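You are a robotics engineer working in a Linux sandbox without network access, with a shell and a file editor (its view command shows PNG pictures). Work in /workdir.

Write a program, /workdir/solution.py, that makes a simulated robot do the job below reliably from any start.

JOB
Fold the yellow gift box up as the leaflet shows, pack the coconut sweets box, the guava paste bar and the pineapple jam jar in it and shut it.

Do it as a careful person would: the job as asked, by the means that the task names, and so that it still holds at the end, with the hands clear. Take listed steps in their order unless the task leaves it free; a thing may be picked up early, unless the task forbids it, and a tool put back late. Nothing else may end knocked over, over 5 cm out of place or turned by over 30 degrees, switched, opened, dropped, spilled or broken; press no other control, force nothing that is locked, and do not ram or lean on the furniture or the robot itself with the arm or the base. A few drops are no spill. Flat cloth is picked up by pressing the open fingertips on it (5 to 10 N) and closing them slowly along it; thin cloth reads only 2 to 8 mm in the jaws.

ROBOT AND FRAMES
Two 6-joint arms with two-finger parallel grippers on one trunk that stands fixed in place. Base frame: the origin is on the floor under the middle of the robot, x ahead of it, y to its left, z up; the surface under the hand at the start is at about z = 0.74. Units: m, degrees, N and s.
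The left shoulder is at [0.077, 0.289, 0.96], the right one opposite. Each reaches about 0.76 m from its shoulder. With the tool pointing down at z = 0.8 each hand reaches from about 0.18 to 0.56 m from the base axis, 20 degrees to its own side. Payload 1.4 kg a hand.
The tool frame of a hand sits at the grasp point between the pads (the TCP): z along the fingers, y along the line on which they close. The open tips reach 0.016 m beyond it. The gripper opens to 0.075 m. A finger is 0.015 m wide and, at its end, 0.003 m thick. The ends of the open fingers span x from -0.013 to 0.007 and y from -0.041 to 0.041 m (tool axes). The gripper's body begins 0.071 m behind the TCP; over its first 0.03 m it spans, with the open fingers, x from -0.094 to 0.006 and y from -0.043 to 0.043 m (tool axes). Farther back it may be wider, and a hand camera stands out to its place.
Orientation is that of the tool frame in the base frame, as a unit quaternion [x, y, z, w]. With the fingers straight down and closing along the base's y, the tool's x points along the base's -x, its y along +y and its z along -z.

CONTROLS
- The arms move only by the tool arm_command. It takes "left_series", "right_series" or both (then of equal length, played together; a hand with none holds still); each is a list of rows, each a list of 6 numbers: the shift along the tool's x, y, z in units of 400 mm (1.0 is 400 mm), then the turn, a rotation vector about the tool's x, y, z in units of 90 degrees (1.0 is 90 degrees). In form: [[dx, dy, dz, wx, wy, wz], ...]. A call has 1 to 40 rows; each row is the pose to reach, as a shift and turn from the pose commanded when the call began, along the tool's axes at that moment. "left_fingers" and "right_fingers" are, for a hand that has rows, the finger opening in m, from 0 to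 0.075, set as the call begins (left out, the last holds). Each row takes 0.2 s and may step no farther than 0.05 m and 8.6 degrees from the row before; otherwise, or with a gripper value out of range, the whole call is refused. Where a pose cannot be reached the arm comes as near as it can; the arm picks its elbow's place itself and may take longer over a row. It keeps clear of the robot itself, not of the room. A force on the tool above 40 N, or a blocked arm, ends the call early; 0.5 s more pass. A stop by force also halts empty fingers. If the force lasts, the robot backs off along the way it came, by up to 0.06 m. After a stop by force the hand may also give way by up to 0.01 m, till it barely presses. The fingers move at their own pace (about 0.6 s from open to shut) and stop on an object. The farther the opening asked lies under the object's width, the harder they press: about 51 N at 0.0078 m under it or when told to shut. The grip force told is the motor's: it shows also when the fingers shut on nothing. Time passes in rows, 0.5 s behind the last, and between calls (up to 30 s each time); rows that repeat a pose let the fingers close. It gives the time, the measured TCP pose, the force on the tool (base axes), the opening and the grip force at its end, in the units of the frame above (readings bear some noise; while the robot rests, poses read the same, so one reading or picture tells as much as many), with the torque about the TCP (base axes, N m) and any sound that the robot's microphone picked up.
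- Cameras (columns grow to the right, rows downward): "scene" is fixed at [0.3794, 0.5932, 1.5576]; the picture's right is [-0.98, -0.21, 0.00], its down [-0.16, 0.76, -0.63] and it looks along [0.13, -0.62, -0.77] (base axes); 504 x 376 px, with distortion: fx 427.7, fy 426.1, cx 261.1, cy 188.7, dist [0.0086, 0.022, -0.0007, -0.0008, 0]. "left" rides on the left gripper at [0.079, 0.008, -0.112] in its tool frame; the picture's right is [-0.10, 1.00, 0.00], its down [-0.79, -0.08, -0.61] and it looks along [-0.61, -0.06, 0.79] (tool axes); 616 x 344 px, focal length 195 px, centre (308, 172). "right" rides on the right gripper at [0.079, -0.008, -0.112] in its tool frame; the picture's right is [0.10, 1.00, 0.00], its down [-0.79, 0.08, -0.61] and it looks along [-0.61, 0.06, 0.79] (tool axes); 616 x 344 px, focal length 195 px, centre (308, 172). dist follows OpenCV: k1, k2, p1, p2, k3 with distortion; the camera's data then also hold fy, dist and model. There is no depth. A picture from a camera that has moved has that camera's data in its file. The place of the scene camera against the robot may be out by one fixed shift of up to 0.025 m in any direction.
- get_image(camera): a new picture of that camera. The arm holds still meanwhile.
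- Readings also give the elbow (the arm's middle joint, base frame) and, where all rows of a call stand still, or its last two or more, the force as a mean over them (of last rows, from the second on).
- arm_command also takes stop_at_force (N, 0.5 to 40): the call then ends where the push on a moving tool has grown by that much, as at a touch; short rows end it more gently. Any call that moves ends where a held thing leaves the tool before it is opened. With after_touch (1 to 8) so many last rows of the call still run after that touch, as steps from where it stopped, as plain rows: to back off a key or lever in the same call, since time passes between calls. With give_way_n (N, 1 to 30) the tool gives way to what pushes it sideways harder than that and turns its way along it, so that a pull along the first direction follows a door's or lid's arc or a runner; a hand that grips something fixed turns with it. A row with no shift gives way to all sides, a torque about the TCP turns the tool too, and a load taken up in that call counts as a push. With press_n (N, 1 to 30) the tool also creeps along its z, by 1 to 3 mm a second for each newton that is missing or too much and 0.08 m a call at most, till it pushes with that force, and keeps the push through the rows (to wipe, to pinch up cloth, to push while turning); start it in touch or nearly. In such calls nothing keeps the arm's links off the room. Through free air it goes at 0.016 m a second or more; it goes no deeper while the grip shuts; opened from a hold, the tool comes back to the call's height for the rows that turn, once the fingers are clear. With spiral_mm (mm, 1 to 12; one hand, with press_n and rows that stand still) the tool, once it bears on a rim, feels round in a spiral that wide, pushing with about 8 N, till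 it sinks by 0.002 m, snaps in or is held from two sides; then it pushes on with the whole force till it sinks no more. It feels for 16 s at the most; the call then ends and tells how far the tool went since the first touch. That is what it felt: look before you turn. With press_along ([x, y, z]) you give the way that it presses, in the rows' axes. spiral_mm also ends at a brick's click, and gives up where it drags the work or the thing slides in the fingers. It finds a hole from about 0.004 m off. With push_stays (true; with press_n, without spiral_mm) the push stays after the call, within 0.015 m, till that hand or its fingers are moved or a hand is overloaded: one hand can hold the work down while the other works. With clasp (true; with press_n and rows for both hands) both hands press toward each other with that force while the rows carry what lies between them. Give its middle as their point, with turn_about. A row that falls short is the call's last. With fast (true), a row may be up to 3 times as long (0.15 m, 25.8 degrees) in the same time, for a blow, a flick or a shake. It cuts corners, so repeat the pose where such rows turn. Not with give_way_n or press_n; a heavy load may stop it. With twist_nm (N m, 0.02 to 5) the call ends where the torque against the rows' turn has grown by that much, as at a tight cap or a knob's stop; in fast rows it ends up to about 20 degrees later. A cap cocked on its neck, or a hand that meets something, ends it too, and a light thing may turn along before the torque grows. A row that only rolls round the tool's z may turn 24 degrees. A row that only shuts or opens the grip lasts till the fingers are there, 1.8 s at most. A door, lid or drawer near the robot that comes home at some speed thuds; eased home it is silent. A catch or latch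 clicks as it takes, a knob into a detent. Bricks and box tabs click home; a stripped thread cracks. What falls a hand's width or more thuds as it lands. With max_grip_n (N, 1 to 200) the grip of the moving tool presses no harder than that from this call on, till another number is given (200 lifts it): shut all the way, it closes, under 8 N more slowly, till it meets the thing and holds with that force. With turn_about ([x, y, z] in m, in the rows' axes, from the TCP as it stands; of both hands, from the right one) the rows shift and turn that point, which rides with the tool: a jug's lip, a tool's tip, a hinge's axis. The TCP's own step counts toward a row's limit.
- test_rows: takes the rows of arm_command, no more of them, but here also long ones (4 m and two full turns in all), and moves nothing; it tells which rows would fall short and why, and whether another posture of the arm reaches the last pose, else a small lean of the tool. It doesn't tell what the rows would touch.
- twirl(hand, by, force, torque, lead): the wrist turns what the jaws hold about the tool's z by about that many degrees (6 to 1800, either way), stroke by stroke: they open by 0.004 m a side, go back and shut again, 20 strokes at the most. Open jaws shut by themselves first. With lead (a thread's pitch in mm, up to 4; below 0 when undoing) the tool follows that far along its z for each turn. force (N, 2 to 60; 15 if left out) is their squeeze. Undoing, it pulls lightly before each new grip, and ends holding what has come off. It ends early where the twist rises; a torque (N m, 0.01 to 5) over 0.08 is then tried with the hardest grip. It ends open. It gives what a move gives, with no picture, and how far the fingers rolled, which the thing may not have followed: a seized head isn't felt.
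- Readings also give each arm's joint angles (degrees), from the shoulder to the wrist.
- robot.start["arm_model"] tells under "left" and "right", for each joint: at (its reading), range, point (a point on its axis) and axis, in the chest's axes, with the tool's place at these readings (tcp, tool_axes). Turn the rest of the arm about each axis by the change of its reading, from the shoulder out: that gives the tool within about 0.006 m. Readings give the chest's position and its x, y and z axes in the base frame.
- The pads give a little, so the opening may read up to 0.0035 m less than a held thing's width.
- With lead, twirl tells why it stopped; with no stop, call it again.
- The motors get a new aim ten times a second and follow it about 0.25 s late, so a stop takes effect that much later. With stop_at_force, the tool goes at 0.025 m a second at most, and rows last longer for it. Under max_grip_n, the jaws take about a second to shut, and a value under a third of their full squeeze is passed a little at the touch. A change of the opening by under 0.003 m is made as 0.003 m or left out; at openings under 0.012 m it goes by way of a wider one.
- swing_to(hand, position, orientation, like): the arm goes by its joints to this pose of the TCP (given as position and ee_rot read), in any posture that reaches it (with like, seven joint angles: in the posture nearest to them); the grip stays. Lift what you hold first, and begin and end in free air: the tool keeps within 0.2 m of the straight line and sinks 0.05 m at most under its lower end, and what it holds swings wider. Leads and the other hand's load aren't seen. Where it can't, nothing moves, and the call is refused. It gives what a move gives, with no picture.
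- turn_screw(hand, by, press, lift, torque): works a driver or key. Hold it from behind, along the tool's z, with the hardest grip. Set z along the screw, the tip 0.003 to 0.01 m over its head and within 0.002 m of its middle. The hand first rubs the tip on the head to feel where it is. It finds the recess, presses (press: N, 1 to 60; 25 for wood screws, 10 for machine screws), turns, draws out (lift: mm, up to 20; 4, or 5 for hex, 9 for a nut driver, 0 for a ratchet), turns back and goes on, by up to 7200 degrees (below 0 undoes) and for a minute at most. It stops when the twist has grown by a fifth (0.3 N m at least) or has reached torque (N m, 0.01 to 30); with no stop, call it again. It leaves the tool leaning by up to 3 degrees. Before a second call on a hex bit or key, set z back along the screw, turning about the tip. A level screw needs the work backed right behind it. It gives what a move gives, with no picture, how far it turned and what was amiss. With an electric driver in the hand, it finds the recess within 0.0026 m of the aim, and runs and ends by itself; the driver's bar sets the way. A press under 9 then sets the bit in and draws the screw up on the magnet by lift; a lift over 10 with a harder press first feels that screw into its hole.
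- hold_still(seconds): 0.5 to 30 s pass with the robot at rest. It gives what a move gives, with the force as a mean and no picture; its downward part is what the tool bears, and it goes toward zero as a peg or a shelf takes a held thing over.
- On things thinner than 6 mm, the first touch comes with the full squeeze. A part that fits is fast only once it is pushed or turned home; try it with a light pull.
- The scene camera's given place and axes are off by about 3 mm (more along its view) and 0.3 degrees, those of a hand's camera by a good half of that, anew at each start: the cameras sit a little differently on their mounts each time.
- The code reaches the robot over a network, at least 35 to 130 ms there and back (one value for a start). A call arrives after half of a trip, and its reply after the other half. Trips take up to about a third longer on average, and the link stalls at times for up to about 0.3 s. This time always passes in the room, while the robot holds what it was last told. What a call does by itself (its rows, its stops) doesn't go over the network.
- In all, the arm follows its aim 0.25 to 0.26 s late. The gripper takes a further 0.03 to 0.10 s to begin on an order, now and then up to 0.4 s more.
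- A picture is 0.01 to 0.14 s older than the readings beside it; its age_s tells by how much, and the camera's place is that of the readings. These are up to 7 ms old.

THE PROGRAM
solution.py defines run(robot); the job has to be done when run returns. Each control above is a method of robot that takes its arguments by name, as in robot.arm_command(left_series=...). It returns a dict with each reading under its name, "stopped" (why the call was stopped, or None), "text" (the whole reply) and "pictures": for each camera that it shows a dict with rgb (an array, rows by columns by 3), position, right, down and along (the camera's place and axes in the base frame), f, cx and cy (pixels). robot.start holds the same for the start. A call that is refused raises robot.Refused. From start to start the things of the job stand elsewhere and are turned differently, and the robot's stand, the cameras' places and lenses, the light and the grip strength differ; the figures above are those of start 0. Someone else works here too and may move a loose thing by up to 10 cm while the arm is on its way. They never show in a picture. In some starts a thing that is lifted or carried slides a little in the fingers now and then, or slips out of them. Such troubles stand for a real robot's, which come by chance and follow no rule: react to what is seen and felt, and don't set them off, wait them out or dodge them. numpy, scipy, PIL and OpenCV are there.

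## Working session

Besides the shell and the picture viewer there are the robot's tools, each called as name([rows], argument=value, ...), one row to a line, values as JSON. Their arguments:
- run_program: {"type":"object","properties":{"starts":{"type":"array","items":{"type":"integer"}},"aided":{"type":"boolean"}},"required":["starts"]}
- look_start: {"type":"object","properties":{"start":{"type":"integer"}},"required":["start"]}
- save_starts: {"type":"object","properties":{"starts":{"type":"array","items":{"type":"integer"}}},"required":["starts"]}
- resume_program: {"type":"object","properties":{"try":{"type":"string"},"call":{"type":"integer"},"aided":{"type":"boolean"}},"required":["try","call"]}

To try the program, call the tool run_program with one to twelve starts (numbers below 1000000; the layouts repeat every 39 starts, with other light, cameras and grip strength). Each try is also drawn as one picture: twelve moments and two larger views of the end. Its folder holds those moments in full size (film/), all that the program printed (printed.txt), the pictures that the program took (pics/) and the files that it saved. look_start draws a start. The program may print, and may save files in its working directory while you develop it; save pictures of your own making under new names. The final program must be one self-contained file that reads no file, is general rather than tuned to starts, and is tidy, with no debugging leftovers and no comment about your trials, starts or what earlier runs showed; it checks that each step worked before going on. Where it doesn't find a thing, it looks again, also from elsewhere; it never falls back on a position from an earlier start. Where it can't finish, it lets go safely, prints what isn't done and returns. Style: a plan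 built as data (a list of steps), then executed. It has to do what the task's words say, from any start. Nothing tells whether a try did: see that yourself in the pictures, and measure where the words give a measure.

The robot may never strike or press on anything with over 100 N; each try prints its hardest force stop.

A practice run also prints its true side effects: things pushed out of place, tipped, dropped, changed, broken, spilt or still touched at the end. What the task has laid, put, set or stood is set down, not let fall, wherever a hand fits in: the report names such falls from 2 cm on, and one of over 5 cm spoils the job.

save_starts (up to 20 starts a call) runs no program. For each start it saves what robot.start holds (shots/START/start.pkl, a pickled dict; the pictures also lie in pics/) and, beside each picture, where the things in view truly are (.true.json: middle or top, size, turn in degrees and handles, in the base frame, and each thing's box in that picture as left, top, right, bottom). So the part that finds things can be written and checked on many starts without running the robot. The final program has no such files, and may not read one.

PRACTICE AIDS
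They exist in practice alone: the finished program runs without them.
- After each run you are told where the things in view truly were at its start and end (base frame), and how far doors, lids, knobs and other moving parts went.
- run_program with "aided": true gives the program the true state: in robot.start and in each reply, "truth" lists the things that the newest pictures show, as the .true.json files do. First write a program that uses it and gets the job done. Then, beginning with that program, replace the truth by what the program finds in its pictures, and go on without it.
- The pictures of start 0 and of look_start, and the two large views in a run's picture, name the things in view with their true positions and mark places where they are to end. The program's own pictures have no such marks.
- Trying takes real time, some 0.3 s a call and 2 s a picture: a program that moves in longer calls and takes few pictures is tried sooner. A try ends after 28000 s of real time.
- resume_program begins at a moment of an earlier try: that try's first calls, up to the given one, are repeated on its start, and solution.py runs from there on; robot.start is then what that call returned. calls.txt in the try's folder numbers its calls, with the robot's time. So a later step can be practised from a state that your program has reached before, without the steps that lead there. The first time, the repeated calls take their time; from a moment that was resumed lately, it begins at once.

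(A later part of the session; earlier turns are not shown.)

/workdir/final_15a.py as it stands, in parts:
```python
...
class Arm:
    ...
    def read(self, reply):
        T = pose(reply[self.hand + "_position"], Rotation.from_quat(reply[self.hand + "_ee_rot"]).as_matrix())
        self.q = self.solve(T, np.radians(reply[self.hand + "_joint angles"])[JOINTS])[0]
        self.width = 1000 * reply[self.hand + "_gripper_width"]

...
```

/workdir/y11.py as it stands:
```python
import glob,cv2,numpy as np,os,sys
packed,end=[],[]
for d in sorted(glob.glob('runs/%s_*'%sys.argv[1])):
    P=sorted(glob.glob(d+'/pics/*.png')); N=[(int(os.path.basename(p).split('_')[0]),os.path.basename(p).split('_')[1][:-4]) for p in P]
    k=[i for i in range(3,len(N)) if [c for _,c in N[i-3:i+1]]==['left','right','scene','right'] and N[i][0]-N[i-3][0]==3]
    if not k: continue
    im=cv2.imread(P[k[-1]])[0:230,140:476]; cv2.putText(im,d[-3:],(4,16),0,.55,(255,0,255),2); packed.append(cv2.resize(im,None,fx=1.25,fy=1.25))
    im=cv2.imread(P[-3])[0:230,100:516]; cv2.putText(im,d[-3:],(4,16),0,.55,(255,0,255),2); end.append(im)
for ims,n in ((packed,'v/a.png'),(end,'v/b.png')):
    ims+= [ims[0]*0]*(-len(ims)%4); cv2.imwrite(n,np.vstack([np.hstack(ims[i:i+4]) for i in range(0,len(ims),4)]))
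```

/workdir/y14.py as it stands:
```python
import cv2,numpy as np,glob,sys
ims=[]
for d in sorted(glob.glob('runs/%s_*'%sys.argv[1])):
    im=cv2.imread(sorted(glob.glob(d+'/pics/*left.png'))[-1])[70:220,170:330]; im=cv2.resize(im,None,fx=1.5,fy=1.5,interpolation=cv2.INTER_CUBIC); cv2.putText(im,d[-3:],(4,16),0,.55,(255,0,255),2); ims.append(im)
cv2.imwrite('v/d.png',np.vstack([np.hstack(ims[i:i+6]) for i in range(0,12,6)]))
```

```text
truly, parts that move: yellow gift box right inner wall turns from 90 (shut) to 0 (open) degrees: 0 at the start, 0 to 108.8 on the way, 97.6 at the end; yellow gift box right front ear turns from 90 (shut) to 0 (open) degrees: -0 at the start, -0 to 155.9 on the way, 89.5 at the end; yellow gift box front wall turns from 90 (shut) to 0 (open) degrees: 0 at the start, 0 to 93.4 on the way, 89.1 at the end; yellow gift box right wall top turns from 90 (shut) to 0 (open) degrees: 0 at the start, 0 to 99.1 on the way, 81.5 at the end; yellow gift box right outer wall turns from 90 (shut) to 0 (open) degrees: -0 at the start, -0.5 to 90.5 on the way, 89.5 at the end; yellow gift box left front ear turns from 90 (shut) to 0 (open) degrees: -0 at the start, -0 to 156.9 on the way, 89.5 at the end; yellow gift box right back ear turns from 90 (shut) to 0 (open) degrees: 0 at the start, -18.1 to 152.3 on the way, 89.5 at the end; yellow gift box left outer wall turns from 90 (shut) to 0 (open) degrees: -0 at the start, -0 to 90.5 on the way, 89.5 at the end
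The box is folded, packed and shut.

start 322: the program ran to its end; ended at 946 s after 614 calls; force stops 0; side effects: none; picture: runs/119_start322/film.png
truly, at the start (base frame, m): yellow gift box middle [0.411, 0.068, 0.741], turned -86.0 degrees; coconut sweets box middle [0.607, -0.214, 0.765], turned -85.0 degrees; yellow gift box inside top [0.415, 0.068, 0.743], turned -86.0 degrees; guava paste bar middle [0.522, -0.217, 0.762], turned -85.0 degrees; pineapple jam jar middle [0.44, -0.219, 0.769], turned -88.0 degrees; yellow gift box front wall middle [0.329, 0.062, 0.741], turned to 0.0 degrees (shut 90.0, open 0.0); yellow gift box left front ear middle [0.322, 0.181, 0.741], turned to -0.0 degrees (shut 90.0, open 0.0); yellow gift box left outer wall middle [0.402, 0.192, 0.741], turned to -0.0 degrees (shut 90.0, open 0.0); yellow gift box right front ear middle [0.339, -0.057, 0.741], turned to -0.0 degrees (shut 90.0, open 0.0); yellow gift box left wall top middle [0.4, 0.22, 0.741], turned to 0.0 degrees (shut 90.0, open 0.0); yellow gift box back wall middle [0.493, 0.074, 0.741], turned to -0.0 degrees (shut 90.0, open 0.0); yellow gift box right outer wall middle [0.419, -0.056, 0.741], turned to -0.0 degrees (shut 90.0, open 0.0); yellow gift box left inner wall middle [0.398, 0.249, 0.741], turned to 0.0 degrees (shut 90.0, open 0.0); yellow gift box left back ear middle [0.483, 0.193, 0.741], turned to 0.0 degrees (shut 90.0, open 0.0); yellow gift box right wall top middle [0.421, -0.085, 0.741], turned to 0.0 degrees (shut 90.0, open 0.0); yellow gift box right back ear middle [0.5, -0.046, 0.741], turned to 0.0 degrees (shut 90.0, open 0.0)
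truly, at the end (base frame, m): yellow gift box left wall top middle [0.338, 0.196, 0.793], turned to 83.1 degrees (shut 90.0, open 0.0); yellow gift box left outer wall middle [0.335, 0.199, 0.767], turned to 89.5 degrees (shut 90.0, open 0.0); yellow gift box left lid wing middle [0.343, 0.19, 0.772], turned to 88.8 degrees (shut 90.0, open 0.0); yellow gift box left inner wall middle [0.341, 0.194, 0.768], turned to 96.0 degrees (shut 90.0, open 0.0); sweets board middle [0.522, -0.217, 0.745], turned -88.0 degrees; yellow gift box lid middle [0.406, 0.13, 0.79], turned to 90.9 degrees (shut 90.0, open 0.0); yellow gift box back wall middle [0.445, 0.169, 0.767], turned to 91.3 degrees (shut 90.0, open 0.0); yellow gift box front wall middle [0.366, 0.089, 0.767], turned to 89.1 degrees (shut 90.0, open 0.0); yellow gift box right wall top middle [0.473, 0.062, 0.793], turned to 80.4 degrees (shut 90.0, open 0.0); yellow gift box right outer wall middle [0.476, 0.06, 0.767], turned to 89.5 degrees (shut 90.0, open 0.0); yellow gift box right lid wing middle [0.466, 0.069, 0.772], turned to 94.5 degrees (shut 90.0, open 0.0); yellow gift box right inner wall middle [0.471, 0.065, 0.769], turned to 98.7 degrees (shut 90.0, open 0.0)
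truly, parts that move: yellow gift box front wall turns from 90 (shut) to 0 (open) degrees: 0 at the start, 0 to 95.1 on the way, 89.1 at the end; yellow gift box left front ear turns from 90 (shut) to 0 (open) degrees: -0 at the start, -0 to 158.2 on the way, 89.5 at the end; yellow gift box left outer wall turns from 90 (shut) to 0 (open) degrees: -0 at the start, -0 to 90.5 on the way, 89.5 at the end; yellow gift box right front ear turns from 90 (shut) to 0 (open) degrees: -0 at the start, -0 to 155.1 on the way, 89.5 at the end; yellow gift box left wall top turns from 90 (shut) to 0 (open) degrees: 0 at the start, 0 to 99.1 on the way, 83.1 at the end; yellow gift box back wall turns from 90 (shut) to 0 (open) degrees: -0 at the start, -0 to 146.9 on the way, 91.3 at the end; yellow gift box right outer wall turns from 90 (shut) to 0 (open) degrees: -0 at the start, -0.4 to 90.5 on the way, 89.5 at the end; yellow gift box left inner wall turns from 90 (shut) to 0 (open) degrees: 0 at the start, 0 to 109.6 on the way, 96 at the end
The box is folded, packed and shut.

start 323: the program ran to its end; ended at 982 s after 619 calls; force stops 0; side effects: none; picture: runs/119_start323/film.png
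truly, at the start (base frame, m): yellow gift box middle [0.458, 0.094, 0.741], turned -80.0 degrees; coconut sweets box middle [0.603, -0.145, 0.765], turned -55.0 degrees; yellow gift box inside top [0.462, 0.095, 0.743], turned -80.0 degrees; guava paste bar middle [0.531, -0.19, 0.762], turned -55.0 degrees; pineapple jam jar middle [0.462, -0.234, 0.769], turned -58.0 degrees; yellow gift box front wall middle [0.378, 0.08, 0.741], turned to 0.0 degrees (shut 90.0, open 0.0); yellow gift box left front ear middle [0.358, 0.197, 0.741], turned to -0.0 degrees (shut 90.0, open 0.0); yellow gift box left outer wall middle [0.436, 0.216, 0.741], turned to -0.0 degrees (shut 90.0, open 0.0); yellow gift box left wall top middle [0.431, 0.244, 0.741], turned to 0.0 degrees (shut 90.0, open 0.0); yellow gift box right front ear middle [0.399, -0.038, 0.741], turned to -0.0 degrees (shut 90.0, open 0.0); yellow gift box left inner wall middle [0.426, 0.272, 0.741], turned to 0.0 degrees (shut 90.0, open 0.0); yellow gift box right outer wall middle [0.48, -0.028, 0.741], turned to -0.0 degrees (shut 90.0, open 0.0); yellow gift box back wall middle [0.539, 0.108, 0.741], turned to -0.0 degrees (shut 90.0, open 0.0); yellow gift box left back ear middle [0.517, 0.226, 0.741], turned to 0.0 degrees (shut 90.0, open 0.0); yellow gift box right wall top middle [0.485, -0.057, 0.741], turned to 0.0 degrees (shut 90.0, open 0.0); yellow gift box right inner wall middle [0.49, -0.085, 0.741], turned to 0.0 degrees (shut 90.0, open 0.0)
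truly, at the end (base frame, m): yellow gift box left wall top middle [0.344, 0.192, 0.793], turned to 80.6 degrees (shut 90.0, open 0.0); yellow gift box left outer wall middle [0.342, 0.194, 0.767], turned to 89.5 degrees (shut 90.0, open 0.0); yellow gift box left inner wall middle [0.347, 0.189, 0.769], turned to 98.5 degrees (shut 90.0, open 0.0); sweets board middle [0.531, -0.19, 0.745], turned -58.0 degrees; yellow gift box lid middle [0.411, 0.124, 0.79], turned to 91.0 degrees (shut 90.0, open 0.0); yellow gift box back wall middle [0.45, 0.163, 0.767], turned to 91.4 degrees (shut 90.0, open 0.0); yellow gift box tuck flap middle [0.372, 0.086, 0.766], turned to 88.5 degrees (shut 90.0, open 0.0); yellow gift box front wall middle [0.37, 0.084, 0.767], turned to 89.1 degrees (shut 90.0, open 0.0); yellow gift box right wall top middle [0.477, 0.055, 0.793], turned to 80.6 degrees (shut 90.0, open 0.0); yellow gift box right outer wall middle [0.479, 0.053, 0.767], turned to 89.5 degrees (shut 90.0, open 0.0); yellow gift box right inner wall middle [0.474, 0.058, 0.769], turned to 98.4 degrees (shut 90.0, open 0.0)
truly, parts that move: yellow gift box front wall turns from 90 (shut) to 0 (open) degrees: 0 at the start, 0 to 95.4 on the way, 89.1 at the end; yellow gift box left front ear turns from 90 (shut) to 0 (open) degrees: -0 at the start, -0 to 159.2 on the way, 89.5 at the end; yellow gift box left outer wall turns from 90 (shut) to 0 (open) degrees: -0 at the start, -0 to 90.6 on the way, 89.5 at the end; yellow gift box left wall top turns from 90 (shut) to 0 (open) degrees: 0 at the start, 0 to 98.1 on the way, 80.6 at the end; yellow gift box right front ear turns from 90 (shut) to 0 (open) degrees: -0 at the start, -0 to 151.9 on the way, 89.5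 at the end; yellow gift box left inner wall turns from 90 (shut) to 0 (open) degrees: 0 at the start, 0 to 110.3 on the way, 98.5 at the end; yellow gift box right outer wall turns from 90 (shut) to 0 (open) degrees: -0 at the start, -0.8 to 90.5 on the way, 89.5 at the end; yellow gift box back wall turns from 90 (shut) to 0 (open) degrees: -0 at the start, -0 to 150 on the way, 91.4 at the end
The box is folded, packed and shut.

start 324: the program ran to its end; ended at 1078 s after 691 calls; force stops 0; side effects: none; picture: runs/119_start324/film.png
truly, at the start (base frame, m): yellow gift box middle [0.461, 0.097, 0.741], turned -100.0 degrees; coconut sweets box middle [0.585, -0.217, 0.765], turned -87.0 degrees; yellow gift box inside top [0.465, 0.097, 0.743], turned -100.0 degrees; guava paste bar middle [0.5, -0.216, 0.762], turned -87.0 degrees; pineapple jam jar middle [0.418, -0.216, 0.769], turned -90.0 degrees; yellow gift box front wall middle [0.381, 0.112, 0.741], turned to 0.0 degrees (shut 90.0, open 0.0); yellow gift box right front ear middle [0.36, -0.006, 0.741], turned to -0.0 degrees (shut 90.0, open 0.0); yellow gift box right inner wall middle [0.429, -0.081, 0.741], turned to 0.0 degrees (shut 90.0, open 0.0); yellow gift box right wall top middle [0.434, -0.053, 0.741], turned to 0.0 degrees (shut 90.0, open 0.0); sweets board middle [0.5, -0.216, 0.745], turned -90.0 degrees; yellow gift box right outer wall middle [0.439, -0.025, 0.741], turned to -0.0 degrees (shut 90.0, open 0.0); yellow gift box left front ear middle [0.403, 0.23, 0.741], turned to -0.0 degrees (shut 90.0, open 0.0); yellow gift box right back ear middle [0.519, -0.035, 0.741], turned to 0.0 degrees (shut 90.0, open 0.0); yellow gift box left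 outer wall middle [0.483, 0.219, 0.741], turned to -0.0 degrees (shut 90.0, open 0.0); yellow gift box back wall middle [0.542, 0.083, 0.741], turned to -0.0 degrees (shut 90.0, open 0.0); yellow gift box left wall top middle [0.489, 0.248, 0.741], turned to 0.0 degrees (shut 90.0, open 0.0)
truly, at the end (base frame, m): yellow gift box left wall top middle [0.355, 0.192, 0.793], turned to 81.7 degrees (shut 90.0, open 0.0); yellow gift box left outer wall middle [0.353, 0.194, 0.767], turned to 89.5 degrees (shut 90.0, open 0.0); yellow gift box left inner wall middle [0.358, 0.189, 0.768], turned to 97.4 degrees (shut 90.0, open 0.0); sweets board middle [0.5, -0.216, 0.745], turned -90.0 degrees; yellow gift box lid middle [0.421, 0.123, 0.79], turned to 91.0 degrees (shut 90.0, open 0.0); yellow gift box back wall middle [0.461, 0.161, 0.767], turned to 91.4 degrees (shut 90.0, open 0.0); yellow gift box front wall middle [0.38, 0.083, 0.767], turned to 89.1 degrees (shut 90.0, open 0.0); yellow gift box right wall top middle [0.487, 0.054, 0.793], turned to 80.1 degrees (shut 90.0, open 0.0); yellow gift box right outer wall middle [0.489, 0.052, 0.767], turned to 89.5 degrees (shut 90.0, open 0.0); yellow gift box right inner wall middle [0.484, 0.057, 0.769], turned to 98.9 degrees (shut 90.0, open 0.0)
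truly, parts that move: yellow gift box front wall turns from 90 (shut) to 0 (open) degrees: 0 at the start, 0 to 96.6 on the way, 89.1 at the end; yellow gift box right front ear turns from 90 (shut) to 0 (open) degrees: -0 at the start, -0 to 158.2 on the way, 89.5 at the end; yellow gift box right inner wall turns from 90 (shut) to 0 (open) degrees: 0 at the start, 0 to 107.1 on the way, 98.9 at the end; yellow gift box right wall top turns from 90 (shut) to 0 (open) degrees: 0 at the start, 0 to 99.1 on the way, 80.1 at the end; yellow gift box right outer wall turns from 90 (shut) to 0 (open) degrees: -0 at the start, -0.5 to 90.5 on the way, 89.5 at the end; yellow gift box left front ear turns from 90 (shut) to 0 (open) degrees: -0 at the start, -0 to 160.1 on the way, 89.5 at the end; yellow gift box right back ear turns from 90 (shut) to 0 (open) degrees: 0 at the start, -19.5 to 149.3 on the way, 89.5 at the end; yellow gift box left outer wall turns from 90 (shut) to 0 (open) degrees: -0 at the start, -0 to 90.6 on the way, 89.5 at the end
raise the back wall: the back crease stands at only 72 degrees
The box is folded, packed and shut.
```

```bash
cd /workdir && python3 y11.py 119 && python3 y14.py 119 && python3 - <<'P'
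import cv2,numpy as np
a,d=cv2.imread('v/a.png'),cv2.imread('v/d.png'); a=cv2.resize(a,(d.shape[1],int(a.shape[0]*d.shape[1]/a.shape[1])),interpolation=cv2.INTER_AREA)
cv2.imwrite('v/c.png',cv2.resize(np.vstack([a,d]),None,fx=.85,fy=.85,interpolation=cv2.INTER_AREA))
P
cmp solution.py final_15a.py && echo same; grep -H . runs/11[89]_*/printed.txt | grep -v 'The box is' | cut -c6-130; grep -niE 'trial|debug|start [0-9]|earlier|TODO' solution.py
```

```text
same
118_start302/printed.txt:pack the coconut sweets box: the coconut sweets box is no longer in its place
118_start305/printed.txt:pack the pineapple jam jar: the pineapple jam jar is no longer in its place
118_start308/printed.txt:pack the pineapple jam jar: the pineapple jam jar is no longer in its place
118_start309/printed.txt:start the front wall's crease: the move was stopped: stopped in row 4 (right hand): the force on the
118_start310/printed.txt:pack the coconut sweets box: the coconut sweets box is no longer in its place
118_start310/printed.txt:pack the coconut sweets box: the coconut sweets box is no longer in its place
118_start310/printed.txt:pack the guava paste bar: the move was stopped: stopped in row 14 (right hand): the held thing left 
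118_start310/printed.txt:pack the guava paste bar: the move was stopped: stopped in row 4 (right hand): the held thing left t
119_start316/printed.txt:pack the guava paste bar: the guava paste bar is no longer in its place
119_start324/printed.txt:raise the back wall: the back crease stands at only 72 degrees
```

View /workdir/v/c.png

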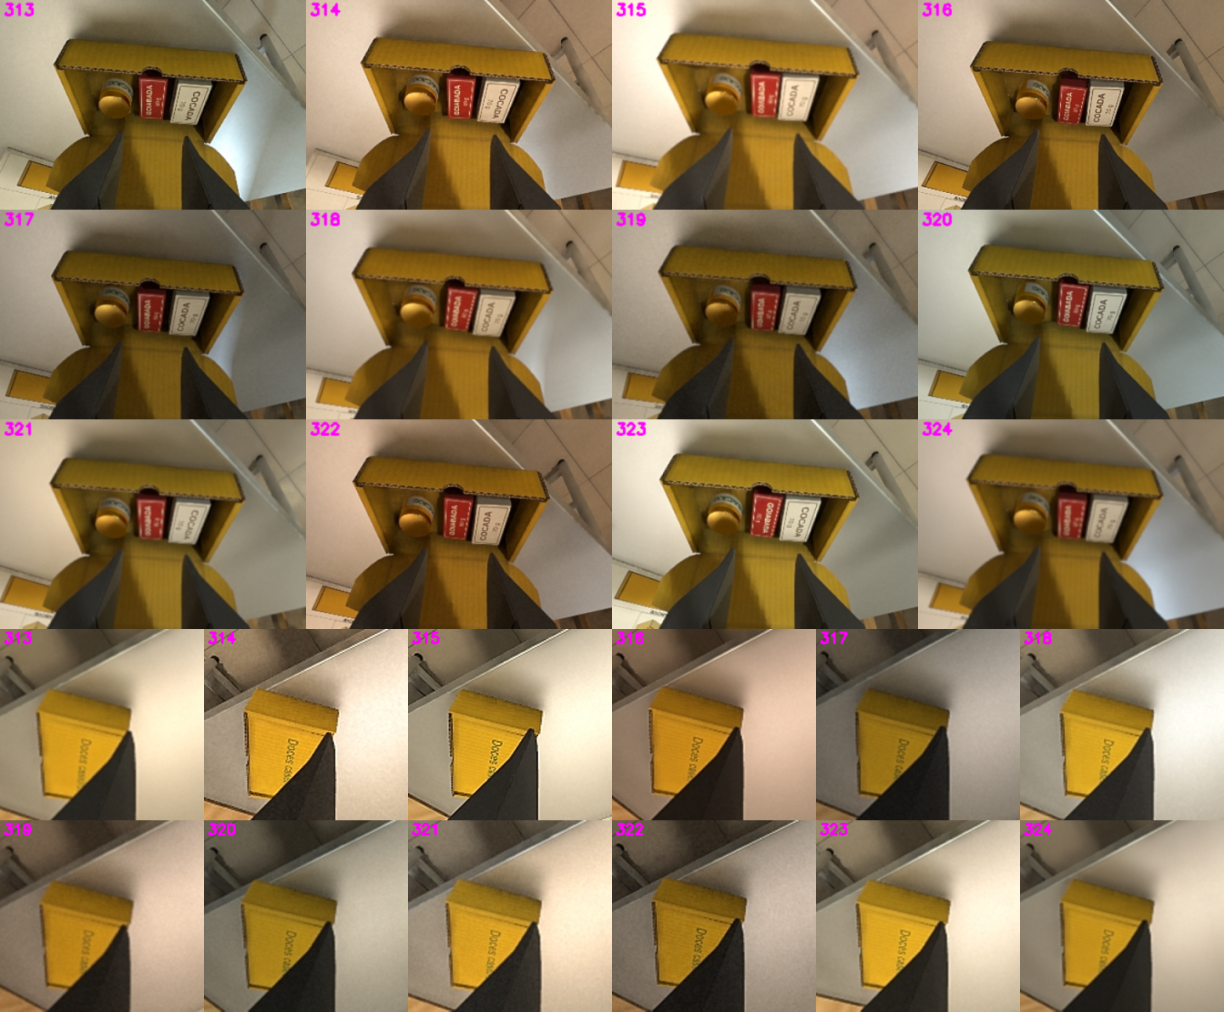

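```bash
cd /workdir && cmp solution.py final_15a.py && echo identical && python3 -c "import ast;t=ast.parse(open('solution.py').read());print('run' in [n.name for n in t.body if isinstance(n,ast.FunctionDef)])" && wc -l solution.py && grep -nE "open\(|pickle|imwrite|imread|\.save\(|truth" solution.py | head
```

```text
identical
True
1580 solution.py
```

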